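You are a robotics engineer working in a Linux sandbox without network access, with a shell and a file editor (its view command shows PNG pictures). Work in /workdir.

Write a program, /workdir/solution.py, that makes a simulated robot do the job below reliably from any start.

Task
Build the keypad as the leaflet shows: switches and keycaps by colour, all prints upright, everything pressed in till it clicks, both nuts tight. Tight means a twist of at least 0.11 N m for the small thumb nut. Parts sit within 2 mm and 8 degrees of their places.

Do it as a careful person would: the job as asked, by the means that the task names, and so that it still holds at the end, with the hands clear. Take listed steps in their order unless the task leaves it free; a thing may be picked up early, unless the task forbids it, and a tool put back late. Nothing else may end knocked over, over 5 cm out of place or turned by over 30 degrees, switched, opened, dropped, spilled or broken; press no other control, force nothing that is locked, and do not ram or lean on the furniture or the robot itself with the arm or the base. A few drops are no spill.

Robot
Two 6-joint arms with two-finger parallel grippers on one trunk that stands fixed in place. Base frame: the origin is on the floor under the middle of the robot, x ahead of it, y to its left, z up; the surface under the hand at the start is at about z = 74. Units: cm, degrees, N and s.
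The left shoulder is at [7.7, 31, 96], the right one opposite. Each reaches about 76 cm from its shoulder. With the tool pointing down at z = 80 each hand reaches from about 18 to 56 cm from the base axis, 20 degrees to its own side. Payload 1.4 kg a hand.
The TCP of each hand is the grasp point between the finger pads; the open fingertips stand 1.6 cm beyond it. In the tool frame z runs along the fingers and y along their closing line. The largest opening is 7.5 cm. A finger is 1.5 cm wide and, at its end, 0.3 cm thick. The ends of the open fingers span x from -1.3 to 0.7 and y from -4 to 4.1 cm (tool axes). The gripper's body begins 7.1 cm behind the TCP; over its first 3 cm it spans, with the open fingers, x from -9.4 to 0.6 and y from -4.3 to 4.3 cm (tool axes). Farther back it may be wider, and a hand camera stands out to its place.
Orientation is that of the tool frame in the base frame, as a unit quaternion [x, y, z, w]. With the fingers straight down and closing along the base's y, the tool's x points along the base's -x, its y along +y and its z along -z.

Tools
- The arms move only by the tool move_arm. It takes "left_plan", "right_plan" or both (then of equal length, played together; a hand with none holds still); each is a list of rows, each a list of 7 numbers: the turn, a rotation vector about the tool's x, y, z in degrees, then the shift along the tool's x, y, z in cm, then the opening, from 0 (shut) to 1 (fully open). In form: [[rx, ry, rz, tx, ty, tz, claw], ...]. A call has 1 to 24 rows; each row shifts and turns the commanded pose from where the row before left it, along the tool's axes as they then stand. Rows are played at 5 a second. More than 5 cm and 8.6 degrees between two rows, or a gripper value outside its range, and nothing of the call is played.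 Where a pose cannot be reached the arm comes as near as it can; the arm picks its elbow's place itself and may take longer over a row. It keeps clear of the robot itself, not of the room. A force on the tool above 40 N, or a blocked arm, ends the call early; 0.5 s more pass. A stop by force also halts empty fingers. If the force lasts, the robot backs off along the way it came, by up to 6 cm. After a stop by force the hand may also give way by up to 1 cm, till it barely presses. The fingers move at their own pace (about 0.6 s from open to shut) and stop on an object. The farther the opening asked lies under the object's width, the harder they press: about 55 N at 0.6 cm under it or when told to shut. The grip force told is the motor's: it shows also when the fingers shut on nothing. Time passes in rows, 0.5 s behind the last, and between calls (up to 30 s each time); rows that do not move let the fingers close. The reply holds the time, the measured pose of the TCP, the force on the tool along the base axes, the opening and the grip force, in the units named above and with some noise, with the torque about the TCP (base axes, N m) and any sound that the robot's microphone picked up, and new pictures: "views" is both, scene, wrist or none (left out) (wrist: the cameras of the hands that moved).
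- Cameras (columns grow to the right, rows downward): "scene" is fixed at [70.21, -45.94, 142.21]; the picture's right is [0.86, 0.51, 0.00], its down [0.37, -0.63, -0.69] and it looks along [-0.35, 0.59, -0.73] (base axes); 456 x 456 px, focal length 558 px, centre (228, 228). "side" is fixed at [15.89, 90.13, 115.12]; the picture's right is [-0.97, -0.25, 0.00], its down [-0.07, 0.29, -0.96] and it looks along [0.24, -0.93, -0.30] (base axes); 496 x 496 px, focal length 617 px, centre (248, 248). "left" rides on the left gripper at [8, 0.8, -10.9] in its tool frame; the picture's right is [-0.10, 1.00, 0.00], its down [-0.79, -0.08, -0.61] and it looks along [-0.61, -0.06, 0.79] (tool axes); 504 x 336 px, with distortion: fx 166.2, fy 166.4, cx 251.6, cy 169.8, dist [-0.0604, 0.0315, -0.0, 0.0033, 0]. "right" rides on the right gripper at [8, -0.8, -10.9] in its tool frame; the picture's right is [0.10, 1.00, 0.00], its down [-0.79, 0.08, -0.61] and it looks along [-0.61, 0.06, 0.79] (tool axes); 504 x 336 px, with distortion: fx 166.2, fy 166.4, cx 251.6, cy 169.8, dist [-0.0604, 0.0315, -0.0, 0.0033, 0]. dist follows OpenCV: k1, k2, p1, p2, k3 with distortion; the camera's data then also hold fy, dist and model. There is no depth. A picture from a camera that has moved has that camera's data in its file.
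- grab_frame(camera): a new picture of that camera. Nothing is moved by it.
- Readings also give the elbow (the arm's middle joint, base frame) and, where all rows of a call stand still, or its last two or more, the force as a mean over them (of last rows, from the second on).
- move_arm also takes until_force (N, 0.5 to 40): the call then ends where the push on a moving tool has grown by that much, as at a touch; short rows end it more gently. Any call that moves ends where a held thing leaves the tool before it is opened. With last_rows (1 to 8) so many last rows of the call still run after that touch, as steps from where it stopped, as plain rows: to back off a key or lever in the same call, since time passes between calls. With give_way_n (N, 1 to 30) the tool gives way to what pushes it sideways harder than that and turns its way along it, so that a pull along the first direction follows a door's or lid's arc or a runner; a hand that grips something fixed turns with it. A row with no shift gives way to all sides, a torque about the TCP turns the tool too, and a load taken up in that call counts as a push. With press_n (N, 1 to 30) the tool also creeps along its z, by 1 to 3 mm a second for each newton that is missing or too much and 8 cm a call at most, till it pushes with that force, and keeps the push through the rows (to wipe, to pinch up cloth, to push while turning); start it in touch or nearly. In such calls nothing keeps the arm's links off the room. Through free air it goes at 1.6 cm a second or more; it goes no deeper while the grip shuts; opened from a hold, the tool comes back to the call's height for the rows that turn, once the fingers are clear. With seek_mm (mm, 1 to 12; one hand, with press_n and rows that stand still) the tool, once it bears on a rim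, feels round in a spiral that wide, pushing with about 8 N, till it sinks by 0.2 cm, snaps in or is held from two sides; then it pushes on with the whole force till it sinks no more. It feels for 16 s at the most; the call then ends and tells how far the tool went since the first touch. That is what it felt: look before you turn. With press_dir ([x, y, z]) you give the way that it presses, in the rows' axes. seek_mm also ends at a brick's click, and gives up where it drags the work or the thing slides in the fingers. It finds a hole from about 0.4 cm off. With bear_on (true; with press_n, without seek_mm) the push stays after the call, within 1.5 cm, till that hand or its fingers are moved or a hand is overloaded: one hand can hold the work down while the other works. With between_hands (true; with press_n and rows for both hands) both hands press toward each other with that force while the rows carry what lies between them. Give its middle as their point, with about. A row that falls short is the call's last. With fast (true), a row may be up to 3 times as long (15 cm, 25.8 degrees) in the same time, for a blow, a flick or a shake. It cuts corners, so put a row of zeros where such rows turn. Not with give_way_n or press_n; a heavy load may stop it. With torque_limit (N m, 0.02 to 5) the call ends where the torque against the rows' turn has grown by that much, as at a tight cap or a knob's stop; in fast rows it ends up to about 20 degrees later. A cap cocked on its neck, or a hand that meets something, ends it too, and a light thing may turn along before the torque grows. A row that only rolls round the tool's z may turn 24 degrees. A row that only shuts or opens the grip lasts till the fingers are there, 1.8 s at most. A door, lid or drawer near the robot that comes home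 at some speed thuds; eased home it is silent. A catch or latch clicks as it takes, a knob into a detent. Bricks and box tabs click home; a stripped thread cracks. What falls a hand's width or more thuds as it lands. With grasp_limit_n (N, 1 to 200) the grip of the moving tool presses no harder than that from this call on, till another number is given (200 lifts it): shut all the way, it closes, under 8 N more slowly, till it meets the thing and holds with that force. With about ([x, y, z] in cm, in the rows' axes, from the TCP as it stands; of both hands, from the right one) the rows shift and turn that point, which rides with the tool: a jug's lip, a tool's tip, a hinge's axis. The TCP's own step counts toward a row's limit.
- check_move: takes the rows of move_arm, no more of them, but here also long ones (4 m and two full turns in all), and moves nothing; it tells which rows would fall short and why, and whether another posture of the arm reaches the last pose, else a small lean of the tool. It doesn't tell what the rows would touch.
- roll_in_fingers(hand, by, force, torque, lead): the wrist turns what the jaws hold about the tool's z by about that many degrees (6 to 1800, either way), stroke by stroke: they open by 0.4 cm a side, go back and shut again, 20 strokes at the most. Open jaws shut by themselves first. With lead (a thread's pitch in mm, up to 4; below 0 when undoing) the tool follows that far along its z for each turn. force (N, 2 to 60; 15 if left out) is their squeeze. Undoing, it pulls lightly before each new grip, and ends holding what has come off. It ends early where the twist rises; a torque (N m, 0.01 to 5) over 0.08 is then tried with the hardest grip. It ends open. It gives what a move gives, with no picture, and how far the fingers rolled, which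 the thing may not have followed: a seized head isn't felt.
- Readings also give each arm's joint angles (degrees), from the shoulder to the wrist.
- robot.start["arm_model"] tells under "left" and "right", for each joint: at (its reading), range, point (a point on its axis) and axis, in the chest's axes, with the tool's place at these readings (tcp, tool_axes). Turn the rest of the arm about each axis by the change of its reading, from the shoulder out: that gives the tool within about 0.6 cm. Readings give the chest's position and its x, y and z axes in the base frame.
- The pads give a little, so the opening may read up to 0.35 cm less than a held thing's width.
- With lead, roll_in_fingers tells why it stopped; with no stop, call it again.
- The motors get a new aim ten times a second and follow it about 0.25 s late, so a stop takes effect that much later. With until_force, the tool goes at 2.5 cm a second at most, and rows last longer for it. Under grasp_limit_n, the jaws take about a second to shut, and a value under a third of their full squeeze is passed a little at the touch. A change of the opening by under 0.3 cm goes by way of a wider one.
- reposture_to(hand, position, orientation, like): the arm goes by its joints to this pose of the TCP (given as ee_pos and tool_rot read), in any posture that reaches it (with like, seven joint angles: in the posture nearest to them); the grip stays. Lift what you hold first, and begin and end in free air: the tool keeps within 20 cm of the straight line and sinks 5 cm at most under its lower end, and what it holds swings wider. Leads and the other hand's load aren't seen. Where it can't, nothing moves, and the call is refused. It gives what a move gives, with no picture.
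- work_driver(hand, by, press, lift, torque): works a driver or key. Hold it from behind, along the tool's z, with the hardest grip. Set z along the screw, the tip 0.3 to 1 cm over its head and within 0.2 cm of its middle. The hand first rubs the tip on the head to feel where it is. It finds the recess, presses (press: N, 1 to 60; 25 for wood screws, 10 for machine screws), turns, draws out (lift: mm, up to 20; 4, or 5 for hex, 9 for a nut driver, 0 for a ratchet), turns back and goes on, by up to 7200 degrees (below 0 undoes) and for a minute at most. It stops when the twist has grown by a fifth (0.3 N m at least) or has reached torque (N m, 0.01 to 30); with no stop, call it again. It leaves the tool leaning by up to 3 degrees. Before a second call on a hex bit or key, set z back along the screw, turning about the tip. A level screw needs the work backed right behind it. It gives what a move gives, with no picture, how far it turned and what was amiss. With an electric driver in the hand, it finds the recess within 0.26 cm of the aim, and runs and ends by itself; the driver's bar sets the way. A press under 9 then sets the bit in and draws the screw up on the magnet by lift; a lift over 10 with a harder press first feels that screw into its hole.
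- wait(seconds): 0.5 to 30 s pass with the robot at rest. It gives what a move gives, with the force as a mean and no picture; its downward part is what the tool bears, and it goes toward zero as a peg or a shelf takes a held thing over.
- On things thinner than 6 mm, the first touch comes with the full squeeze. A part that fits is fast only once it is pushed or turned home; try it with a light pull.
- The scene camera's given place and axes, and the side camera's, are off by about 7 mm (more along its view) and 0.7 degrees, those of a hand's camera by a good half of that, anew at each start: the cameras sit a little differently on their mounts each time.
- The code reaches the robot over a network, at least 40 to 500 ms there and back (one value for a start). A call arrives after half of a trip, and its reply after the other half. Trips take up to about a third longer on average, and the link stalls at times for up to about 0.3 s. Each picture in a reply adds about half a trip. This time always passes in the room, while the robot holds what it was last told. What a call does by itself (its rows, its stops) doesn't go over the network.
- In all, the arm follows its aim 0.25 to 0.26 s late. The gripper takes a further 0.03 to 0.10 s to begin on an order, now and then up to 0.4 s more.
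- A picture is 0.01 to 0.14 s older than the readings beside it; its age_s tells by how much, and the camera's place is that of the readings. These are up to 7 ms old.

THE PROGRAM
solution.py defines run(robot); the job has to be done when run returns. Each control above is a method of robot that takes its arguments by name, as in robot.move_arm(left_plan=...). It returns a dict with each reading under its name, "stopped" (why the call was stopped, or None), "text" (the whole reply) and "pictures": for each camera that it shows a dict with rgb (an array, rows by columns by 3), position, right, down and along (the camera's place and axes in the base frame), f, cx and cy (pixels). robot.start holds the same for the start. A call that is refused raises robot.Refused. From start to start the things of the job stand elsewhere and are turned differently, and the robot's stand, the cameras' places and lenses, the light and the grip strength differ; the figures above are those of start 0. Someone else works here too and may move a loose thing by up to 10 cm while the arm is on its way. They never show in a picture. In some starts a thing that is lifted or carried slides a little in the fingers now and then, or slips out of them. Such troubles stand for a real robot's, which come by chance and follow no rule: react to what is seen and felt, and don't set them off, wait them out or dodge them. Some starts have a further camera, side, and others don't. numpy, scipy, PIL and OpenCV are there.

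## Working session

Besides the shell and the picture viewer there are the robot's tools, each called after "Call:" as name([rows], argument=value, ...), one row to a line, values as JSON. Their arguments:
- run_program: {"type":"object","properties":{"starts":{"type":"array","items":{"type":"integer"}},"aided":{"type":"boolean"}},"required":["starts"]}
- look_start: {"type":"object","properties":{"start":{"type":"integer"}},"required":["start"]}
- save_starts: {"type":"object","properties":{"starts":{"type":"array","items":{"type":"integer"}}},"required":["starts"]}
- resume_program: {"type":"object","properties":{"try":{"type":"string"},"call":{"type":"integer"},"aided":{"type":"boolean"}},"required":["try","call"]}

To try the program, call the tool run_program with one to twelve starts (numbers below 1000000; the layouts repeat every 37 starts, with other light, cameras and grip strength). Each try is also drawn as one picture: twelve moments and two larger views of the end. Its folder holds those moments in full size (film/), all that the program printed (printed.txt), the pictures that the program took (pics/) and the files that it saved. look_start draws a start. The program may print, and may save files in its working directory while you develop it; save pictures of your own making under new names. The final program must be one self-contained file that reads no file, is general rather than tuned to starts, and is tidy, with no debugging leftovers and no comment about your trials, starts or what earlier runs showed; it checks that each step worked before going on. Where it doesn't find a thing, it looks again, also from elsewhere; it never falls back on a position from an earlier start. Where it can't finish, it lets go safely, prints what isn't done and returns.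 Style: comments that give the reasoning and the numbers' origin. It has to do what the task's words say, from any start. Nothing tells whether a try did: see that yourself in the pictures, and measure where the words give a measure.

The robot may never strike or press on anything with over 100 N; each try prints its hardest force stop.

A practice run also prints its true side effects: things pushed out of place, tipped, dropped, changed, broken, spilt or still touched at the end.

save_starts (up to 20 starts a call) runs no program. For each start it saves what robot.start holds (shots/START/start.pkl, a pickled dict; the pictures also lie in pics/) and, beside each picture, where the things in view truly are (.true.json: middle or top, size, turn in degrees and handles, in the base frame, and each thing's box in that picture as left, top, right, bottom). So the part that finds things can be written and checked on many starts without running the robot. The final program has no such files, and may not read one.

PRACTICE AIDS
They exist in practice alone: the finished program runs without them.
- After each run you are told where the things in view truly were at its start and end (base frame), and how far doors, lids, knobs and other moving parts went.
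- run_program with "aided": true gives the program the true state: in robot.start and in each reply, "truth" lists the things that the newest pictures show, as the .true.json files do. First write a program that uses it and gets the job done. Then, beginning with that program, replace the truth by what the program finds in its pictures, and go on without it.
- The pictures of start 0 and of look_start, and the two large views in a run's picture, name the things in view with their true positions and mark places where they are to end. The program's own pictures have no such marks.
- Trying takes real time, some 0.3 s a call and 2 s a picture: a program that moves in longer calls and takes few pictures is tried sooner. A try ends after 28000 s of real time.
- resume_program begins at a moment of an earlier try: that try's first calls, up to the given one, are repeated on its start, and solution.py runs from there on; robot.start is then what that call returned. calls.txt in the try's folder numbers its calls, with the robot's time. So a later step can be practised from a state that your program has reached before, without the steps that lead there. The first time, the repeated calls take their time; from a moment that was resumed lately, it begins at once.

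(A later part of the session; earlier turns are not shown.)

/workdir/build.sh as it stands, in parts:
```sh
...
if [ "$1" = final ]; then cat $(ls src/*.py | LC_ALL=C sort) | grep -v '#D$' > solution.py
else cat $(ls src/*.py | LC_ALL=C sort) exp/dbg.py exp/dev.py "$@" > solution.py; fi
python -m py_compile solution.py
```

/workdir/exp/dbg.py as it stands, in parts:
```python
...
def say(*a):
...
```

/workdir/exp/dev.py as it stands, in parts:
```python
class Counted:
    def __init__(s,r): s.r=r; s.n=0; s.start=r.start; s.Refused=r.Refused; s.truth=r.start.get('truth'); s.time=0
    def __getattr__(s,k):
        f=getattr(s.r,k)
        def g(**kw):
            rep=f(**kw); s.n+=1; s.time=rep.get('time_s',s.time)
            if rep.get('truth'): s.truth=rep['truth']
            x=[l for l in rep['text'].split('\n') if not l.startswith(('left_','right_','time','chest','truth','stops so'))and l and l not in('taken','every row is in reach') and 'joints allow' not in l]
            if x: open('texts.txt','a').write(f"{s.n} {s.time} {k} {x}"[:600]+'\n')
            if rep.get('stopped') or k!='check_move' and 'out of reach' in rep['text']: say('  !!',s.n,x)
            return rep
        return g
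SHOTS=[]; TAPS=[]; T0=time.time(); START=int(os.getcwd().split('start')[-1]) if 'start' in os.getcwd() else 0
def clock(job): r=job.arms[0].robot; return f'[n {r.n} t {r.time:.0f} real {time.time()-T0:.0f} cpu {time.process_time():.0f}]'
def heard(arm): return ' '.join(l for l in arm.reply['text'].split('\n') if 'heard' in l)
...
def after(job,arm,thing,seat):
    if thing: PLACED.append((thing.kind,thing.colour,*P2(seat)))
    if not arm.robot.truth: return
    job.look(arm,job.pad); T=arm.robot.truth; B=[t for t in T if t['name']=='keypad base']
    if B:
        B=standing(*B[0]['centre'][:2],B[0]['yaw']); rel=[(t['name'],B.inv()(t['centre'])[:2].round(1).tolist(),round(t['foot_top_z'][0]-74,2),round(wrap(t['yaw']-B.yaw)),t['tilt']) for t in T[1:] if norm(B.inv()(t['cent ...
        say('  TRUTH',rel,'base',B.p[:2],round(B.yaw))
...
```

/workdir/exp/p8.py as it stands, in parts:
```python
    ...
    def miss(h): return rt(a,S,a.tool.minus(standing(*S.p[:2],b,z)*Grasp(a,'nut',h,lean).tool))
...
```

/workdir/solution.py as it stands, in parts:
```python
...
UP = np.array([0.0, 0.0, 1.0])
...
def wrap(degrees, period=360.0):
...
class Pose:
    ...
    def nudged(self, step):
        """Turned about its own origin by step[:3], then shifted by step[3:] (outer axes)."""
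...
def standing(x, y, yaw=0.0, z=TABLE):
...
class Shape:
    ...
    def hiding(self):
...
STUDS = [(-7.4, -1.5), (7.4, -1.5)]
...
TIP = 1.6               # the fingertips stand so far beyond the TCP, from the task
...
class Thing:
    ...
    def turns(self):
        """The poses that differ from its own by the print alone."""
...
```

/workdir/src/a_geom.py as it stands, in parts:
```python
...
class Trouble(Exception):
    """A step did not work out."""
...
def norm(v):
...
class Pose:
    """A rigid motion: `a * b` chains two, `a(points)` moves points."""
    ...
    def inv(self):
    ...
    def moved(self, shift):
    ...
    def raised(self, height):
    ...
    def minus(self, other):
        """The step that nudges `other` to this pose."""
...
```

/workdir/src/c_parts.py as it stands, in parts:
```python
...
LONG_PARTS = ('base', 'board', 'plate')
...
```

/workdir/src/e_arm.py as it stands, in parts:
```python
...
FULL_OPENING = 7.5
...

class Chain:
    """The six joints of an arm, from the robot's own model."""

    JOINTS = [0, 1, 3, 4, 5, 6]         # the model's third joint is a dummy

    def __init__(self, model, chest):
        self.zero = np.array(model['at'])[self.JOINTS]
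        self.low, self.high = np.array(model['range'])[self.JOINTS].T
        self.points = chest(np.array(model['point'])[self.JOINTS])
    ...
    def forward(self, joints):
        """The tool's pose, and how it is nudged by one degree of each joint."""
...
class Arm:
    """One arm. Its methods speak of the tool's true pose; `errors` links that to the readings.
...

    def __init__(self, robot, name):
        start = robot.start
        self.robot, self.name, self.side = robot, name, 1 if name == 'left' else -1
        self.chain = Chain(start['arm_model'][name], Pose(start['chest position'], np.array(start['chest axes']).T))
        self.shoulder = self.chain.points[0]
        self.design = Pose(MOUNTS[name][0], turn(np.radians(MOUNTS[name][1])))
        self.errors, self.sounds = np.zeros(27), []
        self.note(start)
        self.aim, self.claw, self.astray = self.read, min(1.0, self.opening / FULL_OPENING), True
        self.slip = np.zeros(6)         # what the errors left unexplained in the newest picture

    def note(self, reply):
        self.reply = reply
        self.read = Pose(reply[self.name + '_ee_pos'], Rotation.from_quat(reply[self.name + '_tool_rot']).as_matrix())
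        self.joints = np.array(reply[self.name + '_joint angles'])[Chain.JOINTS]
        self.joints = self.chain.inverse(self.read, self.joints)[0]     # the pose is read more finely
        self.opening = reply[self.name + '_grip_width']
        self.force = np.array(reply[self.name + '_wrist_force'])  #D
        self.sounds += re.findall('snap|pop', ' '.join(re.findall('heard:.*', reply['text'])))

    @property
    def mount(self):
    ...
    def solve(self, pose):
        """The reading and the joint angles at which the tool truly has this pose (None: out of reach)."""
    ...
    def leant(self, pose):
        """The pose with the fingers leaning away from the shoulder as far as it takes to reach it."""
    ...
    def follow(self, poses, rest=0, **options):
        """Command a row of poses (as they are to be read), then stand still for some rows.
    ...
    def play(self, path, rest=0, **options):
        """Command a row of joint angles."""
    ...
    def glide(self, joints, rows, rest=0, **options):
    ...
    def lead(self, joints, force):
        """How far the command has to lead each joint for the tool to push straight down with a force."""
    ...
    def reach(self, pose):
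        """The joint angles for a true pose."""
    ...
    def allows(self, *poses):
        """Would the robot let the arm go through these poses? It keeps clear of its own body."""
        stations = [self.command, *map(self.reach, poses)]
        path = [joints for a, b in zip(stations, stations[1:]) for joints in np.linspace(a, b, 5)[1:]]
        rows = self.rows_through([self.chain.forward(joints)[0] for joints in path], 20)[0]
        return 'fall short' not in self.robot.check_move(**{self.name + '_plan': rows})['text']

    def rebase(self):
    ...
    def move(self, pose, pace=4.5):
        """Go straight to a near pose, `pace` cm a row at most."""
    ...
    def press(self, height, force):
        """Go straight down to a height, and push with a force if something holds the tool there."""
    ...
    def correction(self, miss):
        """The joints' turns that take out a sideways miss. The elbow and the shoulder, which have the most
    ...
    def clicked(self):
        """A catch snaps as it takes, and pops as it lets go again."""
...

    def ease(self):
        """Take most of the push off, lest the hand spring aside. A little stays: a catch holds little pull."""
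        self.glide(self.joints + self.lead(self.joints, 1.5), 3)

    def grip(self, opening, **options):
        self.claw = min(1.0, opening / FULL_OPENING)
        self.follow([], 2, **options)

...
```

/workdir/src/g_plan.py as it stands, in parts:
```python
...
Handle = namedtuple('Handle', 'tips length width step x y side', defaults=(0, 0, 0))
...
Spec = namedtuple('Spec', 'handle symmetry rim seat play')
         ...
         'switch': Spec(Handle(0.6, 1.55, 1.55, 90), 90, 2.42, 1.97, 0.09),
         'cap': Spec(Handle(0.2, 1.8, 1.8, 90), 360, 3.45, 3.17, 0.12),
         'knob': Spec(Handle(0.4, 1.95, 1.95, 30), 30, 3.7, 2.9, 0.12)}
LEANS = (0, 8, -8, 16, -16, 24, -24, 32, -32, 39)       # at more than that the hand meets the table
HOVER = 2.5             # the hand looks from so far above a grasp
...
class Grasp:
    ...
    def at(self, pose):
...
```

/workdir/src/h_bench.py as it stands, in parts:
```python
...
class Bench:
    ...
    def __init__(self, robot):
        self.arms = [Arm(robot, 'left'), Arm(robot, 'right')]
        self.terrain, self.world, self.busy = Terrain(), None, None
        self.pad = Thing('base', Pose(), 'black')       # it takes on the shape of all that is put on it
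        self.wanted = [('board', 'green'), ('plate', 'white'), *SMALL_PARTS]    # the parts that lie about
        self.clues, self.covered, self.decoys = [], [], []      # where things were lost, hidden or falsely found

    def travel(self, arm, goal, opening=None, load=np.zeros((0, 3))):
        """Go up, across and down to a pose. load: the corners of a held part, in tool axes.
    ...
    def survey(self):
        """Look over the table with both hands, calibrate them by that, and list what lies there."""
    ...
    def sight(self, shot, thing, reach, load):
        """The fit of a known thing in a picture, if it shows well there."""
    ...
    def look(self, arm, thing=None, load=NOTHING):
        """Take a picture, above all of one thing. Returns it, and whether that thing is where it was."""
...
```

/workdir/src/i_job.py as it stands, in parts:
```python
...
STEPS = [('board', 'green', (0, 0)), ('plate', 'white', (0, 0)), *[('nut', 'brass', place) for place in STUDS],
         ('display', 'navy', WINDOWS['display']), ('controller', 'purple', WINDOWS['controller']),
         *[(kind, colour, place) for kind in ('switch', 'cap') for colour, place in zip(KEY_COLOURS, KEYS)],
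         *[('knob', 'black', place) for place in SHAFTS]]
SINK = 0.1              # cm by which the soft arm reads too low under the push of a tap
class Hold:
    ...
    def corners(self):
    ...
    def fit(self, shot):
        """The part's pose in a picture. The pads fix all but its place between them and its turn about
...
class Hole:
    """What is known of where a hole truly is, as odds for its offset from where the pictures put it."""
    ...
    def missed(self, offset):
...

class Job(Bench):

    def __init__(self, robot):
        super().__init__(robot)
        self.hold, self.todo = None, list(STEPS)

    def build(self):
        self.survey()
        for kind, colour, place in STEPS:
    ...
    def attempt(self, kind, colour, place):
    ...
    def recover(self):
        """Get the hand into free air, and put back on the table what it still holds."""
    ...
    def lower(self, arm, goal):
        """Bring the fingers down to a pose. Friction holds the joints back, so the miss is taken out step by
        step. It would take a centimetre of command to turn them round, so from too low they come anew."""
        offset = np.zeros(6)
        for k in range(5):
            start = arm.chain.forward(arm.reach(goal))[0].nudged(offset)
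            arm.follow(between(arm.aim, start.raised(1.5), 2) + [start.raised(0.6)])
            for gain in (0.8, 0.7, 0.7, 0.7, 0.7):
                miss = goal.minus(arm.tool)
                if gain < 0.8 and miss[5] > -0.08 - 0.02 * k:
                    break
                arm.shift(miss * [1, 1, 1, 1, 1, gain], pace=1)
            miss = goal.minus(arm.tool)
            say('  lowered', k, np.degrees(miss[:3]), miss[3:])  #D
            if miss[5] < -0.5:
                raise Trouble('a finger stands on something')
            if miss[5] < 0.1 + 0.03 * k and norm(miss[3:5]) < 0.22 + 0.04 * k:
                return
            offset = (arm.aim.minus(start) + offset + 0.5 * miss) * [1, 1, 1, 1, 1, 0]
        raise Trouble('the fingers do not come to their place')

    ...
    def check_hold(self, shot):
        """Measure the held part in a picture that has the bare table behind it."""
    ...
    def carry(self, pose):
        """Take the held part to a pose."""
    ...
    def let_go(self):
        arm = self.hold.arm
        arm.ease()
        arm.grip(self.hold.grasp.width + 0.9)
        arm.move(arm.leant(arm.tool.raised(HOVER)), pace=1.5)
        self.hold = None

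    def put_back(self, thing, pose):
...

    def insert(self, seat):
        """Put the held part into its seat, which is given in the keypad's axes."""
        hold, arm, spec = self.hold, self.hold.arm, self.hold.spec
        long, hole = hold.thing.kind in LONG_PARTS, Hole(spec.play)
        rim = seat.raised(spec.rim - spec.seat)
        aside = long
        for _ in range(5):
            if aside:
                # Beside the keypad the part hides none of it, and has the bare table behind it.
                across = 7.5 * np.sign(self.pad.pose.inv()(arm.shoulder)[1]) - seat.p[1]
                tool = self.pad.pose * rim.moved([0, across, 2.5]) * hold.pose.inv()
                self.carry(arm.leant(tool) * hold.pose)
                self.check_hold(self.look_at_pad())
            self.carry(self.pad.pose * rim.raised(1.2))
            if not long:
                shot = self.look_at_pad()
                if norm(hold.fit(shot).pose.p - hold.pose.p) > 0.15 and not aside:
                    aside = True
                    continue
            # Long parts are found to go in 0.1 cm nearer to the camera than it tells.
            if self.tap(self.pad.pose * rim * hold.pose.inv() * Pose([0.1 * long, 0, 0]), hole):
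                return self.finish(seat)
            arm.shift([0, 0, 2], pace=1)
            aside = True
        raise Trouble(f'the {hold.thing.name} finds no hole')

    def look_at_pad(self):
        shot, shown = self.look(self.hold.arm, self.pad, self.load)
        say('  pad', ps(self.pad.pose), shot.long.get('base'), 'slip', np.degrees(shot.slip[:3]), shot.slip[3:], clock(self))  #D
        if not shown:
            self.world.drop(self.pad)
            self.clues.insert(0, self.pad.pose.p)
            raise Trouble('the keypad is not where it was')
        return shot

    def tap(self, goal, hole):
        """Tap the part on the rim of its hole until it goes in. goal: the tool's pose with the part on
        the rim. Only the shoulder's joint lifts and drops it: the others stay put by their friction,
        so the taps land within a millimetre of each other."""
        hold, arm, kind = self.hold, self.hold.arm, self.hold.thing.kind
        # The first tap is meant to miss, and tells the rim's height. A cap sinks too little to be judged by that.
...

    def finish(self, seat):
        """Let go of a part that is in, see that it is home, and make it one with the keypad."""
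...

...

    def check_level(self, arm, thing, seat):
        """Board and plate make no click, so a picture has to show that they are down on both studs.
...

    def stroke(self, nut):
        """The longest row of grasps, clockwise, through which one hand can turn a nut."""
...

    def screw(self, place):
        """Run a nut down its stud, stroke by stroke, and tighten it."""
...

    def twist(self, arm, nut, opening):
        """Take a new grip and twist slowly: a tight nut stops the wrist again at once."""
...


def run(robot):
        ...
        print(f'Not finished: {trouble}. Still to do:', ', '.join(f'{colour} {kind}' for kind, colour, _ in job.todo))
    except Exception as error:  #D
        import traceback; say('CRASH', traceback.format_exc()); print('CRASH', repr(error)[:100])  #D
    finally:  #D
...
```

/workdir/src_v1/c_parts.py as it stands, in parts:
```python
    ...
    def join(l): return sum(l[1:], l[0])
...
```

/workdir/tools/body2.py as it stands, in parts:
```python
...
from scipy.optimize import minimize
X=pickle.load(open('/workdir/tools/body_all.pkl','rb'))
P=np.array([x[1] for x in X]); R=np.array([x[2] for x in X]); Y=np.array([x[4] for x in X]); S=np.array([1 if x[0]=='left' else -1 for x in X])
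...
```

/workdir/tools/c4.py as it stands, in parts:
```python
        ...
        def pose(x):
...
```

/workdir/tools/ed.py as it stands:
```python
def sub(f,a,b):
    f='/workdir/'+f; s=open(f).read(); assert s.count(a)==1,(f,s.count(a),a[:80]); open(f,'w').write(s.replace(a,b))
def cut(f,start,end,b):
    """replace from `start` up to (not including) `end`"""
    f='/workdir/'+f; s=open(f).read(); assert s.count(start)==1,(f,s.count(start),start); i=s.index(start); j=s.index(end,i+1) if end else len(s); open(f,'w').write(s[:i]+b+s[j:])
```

```bash
cd /workdir
cat > /tmp/e.py <<'E'
import sys; sys.path.insert(0,'/workdir/tools')
from ed import *
J='src/i_job.py'
sub('src/g_plan.py',"""'cap': Spec(Handle(0.2, 1.8, 1.8, 90), 360, 3.45, 3.17, 0.12),
         'knob': Spec(Handle(0.4, 1.95, 1.95, 30), 30, 3.7, 2.9, 0.12)}""",
"""'cap': Spec(Handle(0.2, 1.8, 1.8, 90), 360, 3.27, 3.13, 0.08),      # the key gives way under a tap
         'knob': Spec(Handle(0.6, 1.95, 1.95, 30), 30, 3.93, 2.9, 0.10)}""")
# lift with the shoulder's friction taken up
sub('src/e_arm.py',"""    def grip(self, opening, **options):""","""    def rise(self, height):
        \"\"\"Go straight up from where the tool is. The shoulder's friction is taken up first, as the other
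        joints would run ahead of it and draw the fingers inward by 0.4 cm.\"\"\"
        start, slack = self.tool, -0.9 * np.eye(6)[1]
        self.play([self.reach(self.leant(start.raised(z))) + slack for z in np.linspace(0, height, 4)])

    def grip(self, opening, **options):""")
sub(J,"""            offset = (arm.aim.minus(start) + offset + 0.5 * miss) * [1, 1, 1, 1, 1, 0]
""","""            offset += (arm.aim.minus(start) + 0.5 * miss) * [1, 1, 1, 1, 1, 0] + np.eye(6)[5] * max(0, miss[5])
""")
sub(J,"""        arm.move(arm.leant(arm.tool.raised(HOVER)), pace=1.5)
        self.hold = None
""","""        arm.rise(HOVER)
        self.hold = None
""")
cut(J,"    def insert(self, seat):","    def look_at_pad","""    def insert(self, seat):
        \"\"\"Put the held part into its seat, which is given in the keypad's axes.\"\"\"
        hold, arm, spec = self.hold, self.hold.arm, self.hold.spec
        long, hole = hold.thing.kind in LONG_PARTS, Hole(spec.play)
        rim = seat.raised(spec.rim - spec.seat)
        aside = long
        for k in range(4):
            if aside:
                self.carry(self.beside(rim, long))
                self.check_hold(self.look_at_pad())
            self.carry(self.pad.pose * rim.raised(1.2))
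            if not long:
                shot = self.look_at_pad()
                if norm(hold.fit(shot).pose.p - hold.pose.p) > 0.15 and not aside:
                    aside = True
                    continue
            if self.feel(rim, hole):
                return self.finish(seat)
            arm.rise(2)
            aside = True
        raise Trouble(f'the {hold.thing.name} finds no hole')

    def beside(self, pose, whole):
        \"\"\"A pose for the held part beside the keypad, where it hides none of it and has the bare table
        behind it. With `whole`, the camera is to have both ends of the keypad in its picture.\"\"\"
        arm, grip = self.hold.arm, self.hold.pose
        across = 7.5 * np.sign(self.pad.pose.inv()(arm.shoulder)[1]) - pose.p[1]
        ends = self.pad.pose(np.array([(-8.9, 0, 2), (8.9, 0, 2)]))
        way = np.sign((pose * grip.inv()).R[0, 0])
        tools = [arm.leant(self.pad.pose * pose.moved([way * along, across, 2.5]) * grip.inv()) for along in (0, 2, 4, 6)]
        for tool in tools if whole else ():
            seen = (tool * arm.mount).inv()(ends)
            if min(seen[:, 1] / seen[:, 2]) > -0.9 or tool is tools[-1]:
                with suppress(Trouble):
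                    if self.allows(arm, tool):
                        return tool * grip
        return tools[0] * grip

""")
cut(J,"    def tap(self, goal, hole):","    def finish(self, seat):","""    def feel(self, rim, hole):
        \"\"\"Tap the held part on the rim of its hole until it goes in. rim: its pose there, in the keypad's axes.\"\"\"
        hold, arm, kind = self.hold, self.hold.arm, self.hold.thing.kind
        # A long part's print lies 0.1 cm nearer to the camera than its edges tell.
        tapper = Tapper(hold, self.pad.pose * rim * hold.pose.inv() * Pose([0.1 * (kind in LONG_PARTS), 0, 0]))
        step = 0.11 if kind == 'cap' else 0.15
        # The first tap is meant to miss, and tells the rim's height. If it lands low, it may have hit all the same.
        misses = (np.array([(0, -0.35, 0), (0.35, 0, 0)]) @ self.pad.pose.R.T)[::-1 if kind == 'cap' else 1]
        landed = tapper.tap(misses[0])
        if landed[2] < -SINK - step and not tapper.clicked:
            first, landed = landed, tapper.tap(misses[1])
            if first[2] < landed[2] - step:
                hole.found(first)
        level = landed[2]
        if kind in LONG_PARTS:
            level = np.clip(level, -0.2, 0.3)
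        elif not hole.hit:
            level -= tapper.follow_ray(level + SINK)
        for _ in range(14):
            if tapper.clicked or landed[2] < level - step - 0.1 * (landed is not tapper.last) and self.press_in(tapper.goal.p[2] + level):
                TAPS.append('in')  #D
                return True
            hole.missed(landed)
            landed = tapper.tap(hole.best)
        return False

    def press_in(self, rim):
        \"\"\"Press lightly. The part is in if it clicks, or if the tool gets most of the way down from this height.\"\"\"
        arm, depth = self.hold.arm, self.hold.spec.rim - self.hold.spec.seat
        arm.press(max(rim - depth, arm.tool.p[2] - 1), 6)
        say('   press sunk', float(rim - arm.tool.p[2]), 'of', depth, 'F', arm.force, heard(arm))  #D
        return arm.clicked or rim - arm.tool.p[2] > max(0.6 * depth, 0.14)

""")
E
echo
```

```text
(no output)
```

```bash
cd /workdir; grep -h heard runs/02[245]_start*/texts.txt | awk '{print $3}' | sort | uniq -c; grep -oh "heard:[^']*" runs/0*/texts.txt | sort | uniq -c | sort -rn | head -20; cat src/fb_terrain.py; sed -n 1,75p src/f_world.py
```

```text
    223 move_arm
    159 heard: snap
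     60 heard: pop
      4 heard: pop, pop
      3 heard: snap, snap
      1 heard: snap, pop


# ---------------------------------------------------------------- room for the hands

class Terrain:
    """An upper bound on the height of all that stands on the table, known or not.
    A point is free when some picture shows the bare table, or a known thing, behind it."""

    STEP = 0.4
    LEVELS = TABLE + np.array([0, 0.7, 1.4, 2.2, 3, 4, 5.5, 7, 9, 11])
    TALL = TABLE + 25

    def __init__(self):
        x, y = (np.arange(a, a + n * CELL, self.STEP) for a, n in zip(CORNER, CELLS))
        self.points = np.stack(np.meshgrid(x, y, self.LEVELS, indexing='ij'), -1).astype(np.float32)
        self.votes = np.zeros(self.points.shape[:3], np.float32)
        self.bound = self.likely = self.roof = np.full(self.votes.shape[:2], TABLE + 9)

    def carve(self, shot, things):
        """Let a picture vote. Shaded white passes for the table at times, so it takes a fifth of the
        votes to free a point. What lies behind a known thing gets no vote."""
        tint = tints(cv2.blur(shot.colours, (3, 3)))
        bare = (np.hypot(tint[..., 0], tint[..., 1]) < 0.05) & (abs(tint[..., 2] + 0.15) < 0.3)
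        floor = np.where(bare, TABLE, self.TALL).astype(np.float32)     # per pixel: down to where its ray is free
        for corners in sorted((t.pose(c) for t in things for _, _, c in t.shape.bodies), key=lambda c: c[:, 2].max()):
            if shot.pose.inv()(corners)[:, 2].min() > 2:
                outline = cv2.convexHull(np.round(shot.project(corners)).astype(np.int32))
                cv2.fillConvexPoly(floor, outline, corners[:, 2].max())
                cv2.polylines(floor, [outline], True, corners[:, 2].max(), 3)
        floor = cv2.dilate(floor, np.ones((3, 3)))
        seen = (self.points - shot.pose.p.astype(np.float32)) @ shot.pose.R.astype(np.float32)
        near = (seen[..., 2] > 2) & (np.linalg.norm(seen, axis=3) < 2.6 * (shot.pose.p[2] - self.points[..., 2]))
        u, v = np.clip(np.round(shot.pixels(seen[near])), 0, np.array(floor.shape[::-1]) - 1).astype(int).T
        vote = 4.0 * (floor[v, u] <= self.points[near][:, 2] + 0.01) - (floor[v, u] == self.TALL)
        self.votes[near] += vote * (shot.clearance[v, u] > 4)
        carved = np.where(self.votes > 0, self.LEVELS, self.TALL).min(2)
        # Short of the table's near edge there is only the robot, which keeps clear of itself.
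        self.edge = self.points[np.argmax(np.mean(carved == TABLE, 1) > 0.2), 0, 0, 0]
        self.bound = np.where(self.points[..., 0, 0] < self.edge + 1.5, TABLE, carved)
        # Nothing is ever seen behind the leaflet, which leans back: a slope of 58 degrees stands for it.
        inward = self.STEP * ndimage.distance_transform_edt(self.bound > TABLE + 1.5)
        self.likely = np.minimum(self.bound, TABLE + 2 + 1.6 * inward)
        self.roof = ndimage.maximum_filter(np.maximum(self.likely, np.minimum(self.bound, TABLE + 11)), 13)

    def cells(self, points):
        cells = np.clip(np.round((points[..., :2] - CORNER) / self.STEP), 0, np.array(self.bound.shape) - 1)
        return tuple(np.moveaxis(cells.astype(int), -1, 0))

    def depths(self, points):
        """How far each point lies under the bound, and under the likely height."""
        return self.bound[self.cells(points)] - points[:, 2], self.likely[self.cells(points)] - points[:, 2]

    def free(self, things):
        """How far each cell is from all that is not bare table."""
        taken = ((self.bound > TABLE) | (self.points[..., 0, 0] < self.edge + 2)).astype(np.uint8)
        for thing in things:
            rows, columns = self.cells(thing.pose(thing.shape.corners()))
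            cv2.fillConvexPoly(taken, cv2.convexHull(np.c_[columns, rows].astype(np.int32)), 1)
        return self.STEP * ndimage.distance_transform_edt(taken == 0)

    def crowded(self, place):
        """Do tall things stand round a place? Then what looks like a part there may be a bit of them."""
        return np.mean(self.bound[self.cells(circle(*place, 2.4))] > TABLE + 3.5) > 0.3

    def lift(self, points):
        """How far these points of a hand have to rise to pass over everything, with a margin of 2.5 cm
        to the sides and 1.2 cm below. Nothing but the leaflets is taller than 11 cm."""
        return max(0, np.max(self.roof[self.cells(points)] + 1.2 - points[:, 2]))


# ---------------------------------------------------------------- what is where

UPRIGHT = np.array([0.002, 0.002, 1.0, 3.0, 3.0, 0.01])     # spread of a thing that stands on the table
ROUND = UPRIGHT * [1, 1, 0.001, 1, 1, 1]                    # of one whose turn does not show
ANYHOW = np.array([0.3, 0.3, 1.0, 3.0, 3.0, 1.5])           # and of one that may lie on something
SLIP = np.r_[np.full(3, 0.003), np.full(3, 0.07)]           # what the arm's model leaves unexplained


class Thing:
    """A part, the keypad, or a mere spot of colour. `first` is its pose before the newest sightings."""

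    def __init__(self, kind, pose, colour=None, spread=None):
        self.kind, self.colour, self.shape = kind, colour, SHAPES.get(kind)
        self.name = f'{colour} {kind}' if kind in ('switch', 'cap') else kind
        self.spread = np.array(spread) if spread else {'board': ANYHOW, 'plate': ANYHOW, 'nut': ROUND, 'knob': ROUND}.get(kind, UPRIGHT)
        self.pose = self.first = pose
        self.votes = np.zeros(len(self.turns()))    # what the pictures say for each of its turns
        self.sure, self.failures = False, []        # seen from near; the grasps that went wrong

    def turns(self):
        """The poses that differ from its own by the print alone."""
        step = {'cap': 90, 'display': 180, 'controller': 180}.get(self.kind, 360)
        return [self.pose * Pose(R=about_z(yaw)) for yaw in range(0, 360, step)]

    @property
    def upright(self):
        return self.turns()[np.argmax(self.votes)]


def lever(offset):
    """Carries a nudge about one point over to a point that far from it."""
    x, y, z = offset
    A = np.eye(6)
    A[3:, :3] = [[0, z, -y], [-z, 0, x], [y, -x, 0]]
    return A


def both(R):
    return np.kron(np.eye(2), R)


class Sighting:
    """A thing's pose as one picture tells it, kept in the camera's axes. info and pull are the
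    curvature and the slope of the picture's evidence at that pose."""

    def __init__(self, shot, thing, pose, info, pull=np.zeros(6)):
        self.shot, self.thing, self.pose = shot, thing, shot.pose.inv() * pose
        B = both(shot.pose.R)
        info, pull = B.T @ info @ B, B.T @ pull
        # A thing that is a little bigger than thought looks like one that is a little nearer.
        ray = np.r_[0, 0, 0, self.pose.p]
        share = info @ ray / (ray @ info @ ray + (0.002 if thing.kind in LONG_PARTS else 0.03) ** -2)
        self.info, self.pull = info - np.outer(share, info @ ray), pull - share * (ray @ pull)


class Map:
    """The arms' errors and the things' poses, estimated together (an iterated Kalman filter).
    The things are the marks by which the arms are calibrated, better with every picture."""

    def __init__(self, arms):
        self.arms, self.things = arms, []
        self.covariance = block_diag(*[block for arm in arms
                                       for block in (np.diag(Arm.SPREAD ** 2), arm.mount_covariance)])
        self.first = {arm: arm.errors.copy() for arm in arms}

    def places(self, shots=()):
        ends = np.cumsum([27] * len(self.arms) + [6] * (len(self.things) + len(shots)))
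        return {key: np.arange(a, b) for key, a, b in zip([*self.arms, *self.things, *shots], [0, *ends], ends)}

    def add(self, thing):
        thing.first = thing.pose
        self.things.append(thing)
        self.covariance = block_diag(self.covariance, np.diag(thing.spread ** 2))
```

```bash
cd /workdir; cat > /tmp/e.py <<'E'
import sys; sys.path.insert(0,'/workdir/tools')
from ed import *
J='src/i_job.py'
sub('src/g_plan.py',"""'cap': Spec(Handle(0.2, 1.8, 1.8, 90), 360, 3.45, 3.17, 0.12),
         'knob': Spec(Handle(0.4, 1.95, 1.95, 30), 30, 3.7, 2.9, 0.12)}""",
"""'cap': Spec(Handle(0.2, 1.8, 1.8, 90), 360, 3.29, 3.1, 0.08),       # its key gives way under a tap
         'knob': Spec(Handle(0.6, 1.95, 1.95, 30), 30, 3.93, 2.9, 0.10)}""")
A='src/e_arm.py'
sub(A,"""    def grip(self, opening, **options):""","""    def rise(self, height):
        \"\"\"Go straight up from where the tool is. The shoulder's friction is taken up first, as the other
        joints would run ahead of it and draw the fingers inward by 0.4 cm.\"\"\"
        start, slack = self.tool, -0.9 * np.eye(6)[1]
        self.play([self.reach(self.leant(start.raised(z))) + slack for z in np.linspace(0, height, 4)])

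    def grip(self, opening, **options):""")
sub(A,"    def __init__(self, robot, name):\n        start","    def __init__(self, robot, name, ear):\n        start")
sub(A,"self.errors, self.sounds = np.zeros(27), []","self.errors, self.ear = np.zeros(27), ear")
sub(A,"""        self.sounds += re.findall('snap|pop', ' '.join(re.findall('heard:.*', reply['text'])))
""","""        self.ear.note(reply)
""")
sub(A,"""        return 'fall short' not in self.robot.check_move(**{self.name + '_plan': rows})['text']
""","""        reply = self.robot.check_move(**{self.name + '_plan': rows})
        self.ear.note(reply)
        return 'fall short' not in reply['text']
""")
cut(A,"    @property\n    def clicked(self):","    def ease(self):","")
sub(A,"class Chain:",'''class Ear:
    """Counts the catches by their sound: one snaps as it takes, and pops as it lets go again."""

    def __init__(self):
        self.snaps = self.pops = 0

    def note(self, reply):
        sounds = ' '.join(re.findall('heard:.*', reply['text']))
        self.snaps += sounds.count('snap')
        self.pops += sounds.count('pop')


class Chain:''')
sub('src/h_bench.py',"        self.arms = [Arm(robot, 'left'), Arm(robot, 'right')]","        self.ear = Ear()\n        self.arms = [Arm(robot, side, self.ear) for side in ('left', 'right')]")
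sub(J,"""            offset = (arm.aim.minus(start) + offset + 0.5 * miss) * [1, 1, 1, 1, 1, 0]
""","""            offset += (arm.aim.minus(start) + 0.5 * miss) * [1, 1, 1, 1, 1, 0] + np.eye(6)[5] * max(0, miss[5])
""")
sub(J,"""        arm.move(arm.leant(arm.tool.raised(HOVER)), pace=1.5)
        self.hold = None
""","""        arm.rise(HOVER)
        self.hold = None
""")
sub(J,"""    @property
    def best(self):""","""    def found(self, offset):
        self.odds = np.exp(-0.5 * (np.linalg.norm(self.OFFSETS - offset[:2], axis=2) / 0.1) ** 2)

    @property
    def best(self):""")
sub(J,"class Job(Bench):",'''class Tapper:
    """Taps a held part on the rim of its hole. Only the shoulder's joint lifts and drops it: the others
    stay put by their friction, so the taps land within a millimetre of each other."""

    def __init__(self, hold, goal):
        """goal: the tool's pose with the part over the hole, at the rim's height."""
        self.hold, self.arm, self.goal, self.target = hold, hold.arm, goal, None
        self.arm.move(goal.raised(0.7), pace=1)
        self.command = self.arm.reach(goal)
        self.drop = np.eye(6)[1] / -self.arm.chain.forward(self.command)[1][5, 1]     # degrees for 1 cm down

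    def tap(self, aim):
        """Tap at an offset from the goal. Returns the offset at which the tool has landed."""
        arm, target = self.arm, self.goal.moved(aim)
        # 0.5 cm up and 0.6 cm down, each with the joint's friction on top.
        up, down = -0.5 * self.drop - 0.7 * np.eye(6)[1], 0.6 * self.drop + 0.8 * np.eye(6)[1]
        lifted = self.command + up
        if self.target and norm((target.p - self.target.p)[:2]) < 0.3:
            miss = 0.4 * self.target.minus(arm.tool) + target.minus(self.target)
            self.command = self.command + arm.correction(miss * [1, 1, 1, 1, 1, 0])
        else:
            for gain in (0.9, 0.6):     # a long step is measured in the air
                arm.play([self.command + up] * 2)
                miss = target.minus(arm.tool)
                if norm(miss[3:5]) > 2:
                    raise Trouble(f'something holds the {self.hold.thing.name} back')
                self.command = self.command + gain * arm.correction(miss)
        self.target = target
        if not arm.play([lifted, *np.linspace(self.command + up, self.command + down, 4)]) or not self.hold.firm:
            raise Trouble(f'the {self.hold.thing.name} has slipped')
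        return arm.tool.p - self.goal.p

    def follow_ray(self, height):
        """A part that touches too high or too low lies elsewhere on the camera's line of sight."""
        ray = self.goal.R @ (self.hold.pose.p - self.arm.mount.p)
        shift = ray / ray[2] * height
        self.goal, self.hold.pose = self.goal.moved(shift), self.hold.pose.moved(-shift @ self.goal.R)
        self.command = self.command - height * self.drop


# A part with a catch, once it is on the keypad: its seat, and the grasp that put it there.
Seated = namedtuple('Seated', 'thing seat grasp')


class Job(Bench):''')
sub(J,"        self.hold, self.todo = None, list(STEPS)\n","""        self.hold, self.todo, self.seated = None, list(STEPS), []

    @property
    def loose(self):
        \"\"\"How many of the parts on the keypad are not held by their catch.\"\"\"
        return len(self.seated) - self.ear.snaps + self.ear.pops
""")
cut(J,"    def insert(self, seat):","    def look_at_pad",'''    def insert(self, seat):
        """Put the held part into its seat, which is given in the keypad's axes."""
        hold, arm, spec = self.hold, self.hold.arm, self.hold.spec
        long, hole = hold.thing.kind in LONG_PARTS, Hole(spec.play)
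        rim = seat.raised(spec.rim - spec.seat)
        aside, rounds = long, 0
        while rounds < 3:
            if aside:
                self.carry(self.beside(rim, long))
                self.check_hold(self.look_at_pad())
            self.carry(self.pad.pose * rim.raised(1.2))
            if not long:
                shot = self.look_at_pad()
                if not aside and norm(hold.fit(shot).pose.p - hold.pose.p) > 0.15:
                    aside = True
                    continue
            if self.feel(rim, hole):
                return self.finish(seat)
            arm.rise(2)
            aside, rounds = True, rounds + 1
        raise Trouble(f'the {hold.thing.name} finds no hole')

    def beside(self, pose, whole):
        """A pose for the held part beside the keypad, where it hides none of it and has the bare table
        behind it. With `whole`, the camera is to have both ends of the keypad in its picture."""
        arm, tool = self.hold.arm, pose * self.hold.pose.inv()
        across = 7.5 * np.sign(self.pad.pose.inv()(arm.shoulder)[1]) - pose.p[1]
        tools = [arm.leant(self.pad.pose * tool.moved([along * np.sign(tool.R[0, 0]), across, 2.5])) for along in (0, 2, 4, 6)]
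        ends = self.pad.pose(np.array([(-8.9, 0, 2), (8.9, 0, 2)]))
        best = tools[0]
        for further in tools[1:] if whole else ():
            seen = (best * arm.mount).inv()(ends)
            if min(seen[:, 1] / seen[:, 2]) > -0.9 or not (arm.solve(further)[0] and self.allows(arm, further)):
                break
            best = further
        return best * self.hold.pose

''')
cut(J,"    def tap(self, goal, hole):","    def check_level",'''    def feel(self, rim, hole):
        """Tap the held part about till it goes in. rim: its pose on the hole's rim, in the keypad's axes."""
        hold, kind, snaps = self.hold, self.hold.thing.kind, self.ear.snaps
        long, step = kind in LONG_PARTS, 0.11 if kind == 'cap' else 0.15        # a cap sinks by 0.19 cm only
        # The fit of a held long part is 0.1 cm off along the line of sight, as measured against the studs.
        tapper = Tapper(hold, self.pad.pose * rim * hold.pose.inv() * Pose([0.1 * long, 0, 0]))
        # A first tap is meant to miss, and tells the rim's height. If it lands low it may have hit all the
        # same, and a second one follows. A cap goes to the side where it has no neighbour yet.
        misses = list(np.array([(0, -0.35, 0), (0.35, 0, 0)])[::-1 if kind == 'cap' else 1] @ self.pad.pose.R.T)
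        level, landings = -0.45, []
        for _ in range(14):
            landed = tapper.tap(misses[0] if misses else hole.best)
            say('   ref' if misses else '   tap', 'aim', (tapper.target.p - tapper.goal.p)[:2], 'at', landed, 'F', float(hold.arm.force[2]), heard(hold.arm))  #D
            TAPS.append((hold.thing.name, hold.arm.name, tapper.goal.p, tapper.goal.R, hold.arm.tool.minus(tapper.goal), self.pad.pose.R, bool(misses) and not landings, hold.pose.p, hold.arm.mount.p))  #D
            if landed[2] < level - step and self.press_in(tapper.goal.p[2] + level, snaps):
                TAPS.append('in')  #D
                return True
            if not misses:
                hole.missed(landed)
                continue
            landings.append(landed)
            misses = misses[1:] if landed[2] < -SINK - step else []
            if not misses:
                low, level = min(landings, key=lambda p: p[2]), max(p[2] for p in landings)
                if low[2] < level - step:
                    hole.found(low)
                elif long:
                    level = min(level, 0.3)
                else:
                    height = np.clip(level + SINK, -0.4, 0.4)
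                    tapper.follow_ray(height)
                    level -= height
        return False

    def press_in(self, rim, snaps):
        """Press lightly. The part is in if it clicks, or if the tool gets most of the way down from the rim."""
        arm, depth = self.hold.arm, self.hold.spec.rim - self.hold.spec.seat
        arm.press(max(rim - depth, arm.tool.p[2] - 1), 6)
        say('   press sunk', float(rim - arm.tool.p[2]), 'of', depth, 'F', arm.force, heard(arm))  #D
        return self.ear.snaps > snaps or rim - arm.tool.p[2] > 0.6 * depth

    def finish(self, seat):
        """Let go of a part that is in, see that it is home, and make it one with the keypad."""
        thing, arm, grasp = self.hold.thing, self.hold.arm, self.hold.grasp
        d = (arm.tool * self.hold.pose).minus(self.pad.pose * seat); say('  IN', thing.name, arm.name, 'residual', d[3:] @ arm.tool.R, d[3:] @ self.pad.pose.R, clock(self))  #D
        felt = self.pad.pose.inv()((arm.tool * self.hold.pose).p)
        self.let_go()
        shape = thing.shape.at(seat)
        if thing.kind in LONG_PARTS:
            self.check_level(arm, thing, seat)
            self.pad.colour = thing.colour
            self.pad.shape = shape + (self.pad.shape if thing.kind == 'board' else self.pad.shape.hiding())
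        else:
            self.pad.shape += shape.hiding()
            if thing.kind != 'nut':
                self.seated.append(Seated(thing, seat, grasp))
                if self.loose:
                    self.poke(self.seated[-1], felt - seat.p)
        after(self, arm, thing, seat)  #D

    def poke(self, part, offset=None):
        """Press on a part with the shut fingertips till it clicks. Out of the jaws it finds its own middle.
        offset: where the hand has just felt the part, from its seat."""
        arm, snaps = part.grasp.arm, self.ear.snaps

        def on_top():
            pose = self.pad.pose * part.seat.moved(np.zeros(3) if offset is None else offset * [1, 1, 0])
            R, top = part.grasp.at(pose).R, pose([0, 0, part.thing.shape.corners()[:, 2].max()])
            return Pose(top - R @ [0.15 - np.clip(1.5 * R[2, 0], -0.35, 0.35), 0, TIP], R)      # by the tip's lower end
        if offset is None:
            self.travel(arm, arm.leant(on_top().raised(HOVER)))
            self.look(arm, self.pad)
        goal = on_top()
        arm.grip(0)
        self.lower(arm, goal.raised(0.6))
        for force in (8, 14, 20):
            arm.press(goal.p[2], force)
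            say('   poke', force, part.thing.name, goal.minus(arm.tool)[3:], 'F', arm.force, heard(arm), clock(self))  #D
            if self.ear.snaps > snaps:
                break
        linger(self, arm, 'pressed')  #D
        arm.ease()
        linger(self, arm, 'eased')  #D
        arm.rise(HOVER)

''')
sub(J,"""        arm.ease()
        arm.grip(self.hold.grasp.width + 0.9)
        arm.rise(HOVER)
""","""        linger(self, arm, 'pressed')  #D
        arm.ease()
        linger(self, arm, 'eased')  #D
        arm.grip(self.hold.grasp.width + 0.9)
        linger(self, arm, 'opened')  #D
        arm.rise(HOVER)
""")
cut(J,"    def screw(self, place):","    def twist(self",'''    def screw(self, place, turned=0):
        """Run a nut down its stud, stroke by stroke, and tighten it. turned: the degrees that it is down already."""
        seat = Pose([*place, 2.65])     # halfway down; the fingers keep this height throughout
        for _ in range(8):
            grasps = self.stroke(self.pad.pose * seat)
            arm, opening = grasps[0].arm, grasps[0].opening
            say('SCREW', arm.name, grasps[0].lean, len(grasps) * 8, clock(self))  #D
            self.travel(arm, grasps[0].at(self.pad.pose * seat).raised(HOVER), opening)
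            self.look(arm, self.pad)
            # In motion the joints' friction no longer bears the arm, and it sags by 0.3 cm.
            nut, offset = self.pad.pose * seat, np.array([0, 0, 0.3])
            path = [arm.reach(grasp.at(nut)) for grasp in grasps]
            free = [arm.chain.forward(joints)[0] for joints in path]
            pressing = [arm.chain.forward(joints + arm.lead(joints, 3))[0] for joints in path]
            self.lower(arm, grasps[0].at(nut))
            while turned < 4000:
                # The thread has 6 turns. For the first 5 a light grip, which slips at 0.12 N m, allows speed.
                gently = turned > 1800
                arm.grip(0, grasp_limit_n=200 if gently else 20)
                if abs(arm.opening - 1.5) > 0.3:
                    raise Trouble('the nut is not on its stud')
                poses = [pose.moved(offset) for pose in pressing]
                if gently:
                    poses = [half for a, b in zip(poses, poses[1:]) for half in (a.nudged(b.minus(a) / 2), b)]
                    if not arm.follow(poses, torque_limit=0.2):
                        break
                elif not arm.follow(poses, fast=True):
                    break
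                turned += 8 * (len(grasps) - 1)
                miss = grasps[-1].at(nut).minus(arm.tool); say('   turned', turned, 'w', arm.opening, miss[3:], float(np.degrees(miss[2])), 'T', arm.reply[arm.name + '_torque'], heard(arm), clock(self))  #D
                arm.claw = opening / FULL_OPENING
                arm.follow([free[-1].moved(offset)] * 2)
                arm.follow([pose.moved(offset) for pose in free[::-2] + free[:1]], fast=True)
                miss = grasps[0].at(nut).p - arm.tool.p
                say('   back', miss, 'offset', offset)  #D
                if norm(miss[:2]) > 0.45:
                    break       # a finger has brushed the shaft next to the nut: look again
                offset = np.clip(offset + 0.6 * miss, -0.6, 0.6)
                if abs(miss[2]) > 0.25:
                    arm.follow([free[0].moved(offset)])
            say('  stopped', turned, arm.reply['stopped'], 'T', arm.reply[arm.name + '_torque'], heard(arm), clock(self))  #D
            tight = 'torque' in str(arm.reply['stopped']) and self.twist(arm, nut, opening)
            arm.grip(opening)
            arm.rise(HOVER)
            after(self, arm, None, seat)  #D
            if tight:
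                return
        raise Trouble('the nut does not get tight')

    def slacken(self, place):
        """Turn a nut back by a quarter turn, which frees the plate under it."""
        seat = Pose([*place, 2.65])
        grasps = self.stroke(self.pad.pose * seat)
        arm, grasps = grasps[0].arm, grasps[max(0, len(grasps) // 2 - 6):][:12][::-1]
        self.travel(arm, grasps[0].at(self.pad.pose * seat).raised(HOVER), grasps[0].opening)
        self.look(arm, self.pad)
        path = [arm.reach(grasp.at(self.pad.pose * seat)) for grasp in grasps]
        self.lower(arm, grasps[0].at(self.pad.pose * seat))
        arm.grip(0, grasp_limit_n=200)
        arm.play([joints + arm.lead(joints, 5) for joints in path])
        arm.ease()
        arm.grip(grasps[0].opening)
        arm.rise(HOVER)
        after(self, arm, None, seat)  #D

''')
E
python /tmp/e.py
python - <<'E'
import sys; sys.path.insert(0,'/workdir/tools')
from ed import *
sub('exp/dev.py',"        def g(**kw):\n","        def g(**kw):\n            if time.time()-T0>LIMIT: raise TimeUp()\n")
sub('exp/dev.py',"class Counted:","LIMIT=3000\nclass TimeUp(BaseException): pass\ndef linger(job,arm,tag): pass\nclass Counted:")
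sub('exp/dev.py',"def clock(job): r=job.arms[0].robot; return f'[n {r.n} t {r.time:.0f} real {time.time()-T0:.0f} cpu {time.process_time():.0f}]'","def clock(job): r=job.arms[0].robot; return f'[n {r.n} t {r.time:.0f} real {time.time()-T0:.0f} cpu {time.process_time():.0f} loose {job.loose}]'")
sub('src/i_job.py',"    except Exception as error:  #D\n","    except TimeUp:  #D\n        say('TIME UP'); print('TIME UP'); return  #D\n    except Exception as error:  #D\n")
E
cat > exp/x1.py <<'E'
LIMIT=3100
def linger(job,arm,tag):
    if job.hold and job.hold.thing.kind in('board','plate','nut') or not job.verbose: return
    a=heard(arm); p=arm.tool.p; arm.follow([],12 if job.verbose>1 else 0) if job.verbose>1 else None
    say('     ..',tag,'F',arm.force,'at',job.pad.pose.inv()(arm.tool.p),'in the step:',a,'| waiting:',heard(arm) if job.verbose>1 else '')
def test(job,name,f):
    say('TEST',name,clock(job))
    try: f()
    except (Trouble,NotFound) as e:
        say('  test failed',e); job.recover()
def put(job,kind,colour,place): job.attempt(kind,colour,place)
def truth_of(job,arm,words):
    job.look(arm,job.pad); T=arm.robot.truth; B=[t for t in T if t['name']=='keypad base'][0]; B=standing(*B['centre'][:2],B['yaw'])
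    say('  TRUE',[(t['name'],B.inv()(t['centre'])[:2].round(1).tolist(),round(t['foot_top_z'][0]-74,2),round(wrap(t['yaw']-B.yaw)),t['tilt']) for t in T if words in t['name']],'base',B.p[:2],round(B.yaw))
def side_push(job,part):
    arm=part.grasp.arm; pose=job.pad.pose*part.seat; tool=part.grasp.at(pose); way=job.pad.pose.R[:,1]
    job.travel(arm,tool.raised(2.5).moved(-1.7*way)); arm.grip(0); job.look(arm,job.pad)
    tool=part.grasp.at(job.pad.pose*part.seat).raised(0.35).moved(-1.7*way); job.lower(arm,tool); pops=job.ear.pops
    for k in range(16):
        arm.shift(0.3*way,pace=1); say('   push',k,'moved',float((arm.tool.p-tool.p)@way),'lag',float((arm.aim.p-arm.read.p)@way),'F',float(arm.force@way),heard(arm))
        if job.ear.pops>pops or (arm.tool.p-tool.p)@way>1.3: break
    arm.glide(arm.joints,2); arm.shift(-0.8*way,pace=1); arm.rise(2.5); truth_of(job,arm,part.thing.colour+' key')
def pull(job,part):
    arm=part.grasp.arm; job.travel(arm,part.grasp.at(job.pad.pose*part.seat).raised(2.5),2.7); job.look(arm,job.pad)
    tool=part.grasp.at(job.pad.pose*part.seat).raised(0.15); job.lower(arm,tool); arm.grip(0,grasp_limit_n=200); say('   gripped',arm.opening,heard(arm)); q=arm.joints.copy(); pops=job.ear.pops; z=arm.tool.p[2]
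    for f in range(2,22,2):
        arm.glide(q+arm.lead(q,-f),1,1); say('   pull',f,'rose',float(arm.tool.p[2]-z),'F',arm.force,heard(arm))
        if arm.tool.p[2]-z>0.35: break
    truth_of(job,arm,part.thing.colour+' key'); snaps=job.ear.snaps
    for f in(3,8,14,22,30):
        arm.glide(q+arm.lead(q,f),3,1); say('   push back',f,'rose',float(arm.tool.p[2]-z),'F',arm.force,heard(arm))
        if job.ear.snaps>snaps: break
    arm.ease(); arm.grip(2.7); arm.rise(2.5); truth_of(job,arm,part.thing.colour+' key')
    if job.ear.snaps==snaps: job.poke(part)
press_in=Job.press_in
def press_cap(self,rim,snaps):
    if self.hold.thing.kind!='cap': return press_in(self,rim,snaps)
    if START%2==0: return rim-self.hold.arm.tool.p[2]>0.12
    ok=press_in(self,rim,snaps)
    if ok and self.ear.snaps==snaps:
        self.hold.arm.press(rim-0.3,13); say('   press 13',self.hold.arm.force,heard(self.hold.arm))
    return ok
Job.press_in=press_cap
def build(job):
    job.verbose=0; job.survey()
    for s in STEPS[:4]: put(job,*s)
    job.verbose=2
    for s in STEPS[4:6]: put(job,*s)
    job.verbose=1
    def mend():
        for part in job.seated[::-1]:
            if job.loose: job.poke(part)
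    test(job,'mend',mend)
    if job.loose:
        def rework():
            for place in STUDS: job.slacken(place)
            say('  slack',clock(job)); mend(); say('  mended',clock(job))
            for place in STUDS: job.screw(place,2000); say('  tight',clock(job))
            mend()
        test(job,'rework',rework)
    say('MODULES',clock(job)); job.ear.snaps+=job.loose
    for s in STEPS[6:9]: put(job,*s)
    for s in STEPS[12:15]:
        put(job,*s)
    say('KEYS',clock(job))
    caps={p.thing.colour:p for p in job.seated if p.thing.kind=='cap'}
    if 'yellow' in caps:
        pops=job.ear.pops; test(job,'side push',lambda:side_push(job,caps['yellow']))
        if job.ear.pops>pops: test(job,'poke',lambda:job.poke(caps['yellow']))
    if 'blue' in caps: test(job,'pull',lambda:pull(job,caps['blue']))
    say('END',clock(job))
Job.build=build
E
./build.sh exp/x1.py && python -m pyflakes solution.py 2>/dev/null | head; grep -n "clicked\|\.sounds" solution.py; grep -n "Arm(" tools/*.py | head
```

```text
tools/an14c.py:6:        a=Arm(FakeRobot(st),n); P=[o for o in O if o[0]=='press' and o[1]==n]
tools/cal1.py:5:    arms={n:Arm(rob,n) for n in('left','right')}
tools/data.py:5:    arms=[Arm(rob,n) for n in('left','right')]; shots=[]
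tools/dims.py:6:    arms={n:Arm(rob,n) for n in('left','right')}
tools/lagplot.py:5:    st=pickle.load(open('shots/15/start.pkl','rb')); a=Arm(FakeRobot(st),'right'); J=a.chain.forward(q0)[1]
tools/reach.py:2:st=pickle.load(open('shots/0/start.pkl','rb')); arms={n:Arm(FakeRobot(st),n) for n in('left','right')}
tools/replay.py:6:    return D,{n:Arm(FakeRobot(st),n) for n in('left','right')}
tools/s13.py:9:    st=pickle.load(open(f'/workdir/shots/{s}/start.pkl','rb')); rob=FakeRobot(st); arms=[Arm(rob,n) for n in('left','right')]
tools/s7.py:3:arms={n:Arm(rob,n) for n in('left','right')}; shots=[]
tools/t1.py:4:    a=Arm(Rb,n)
```

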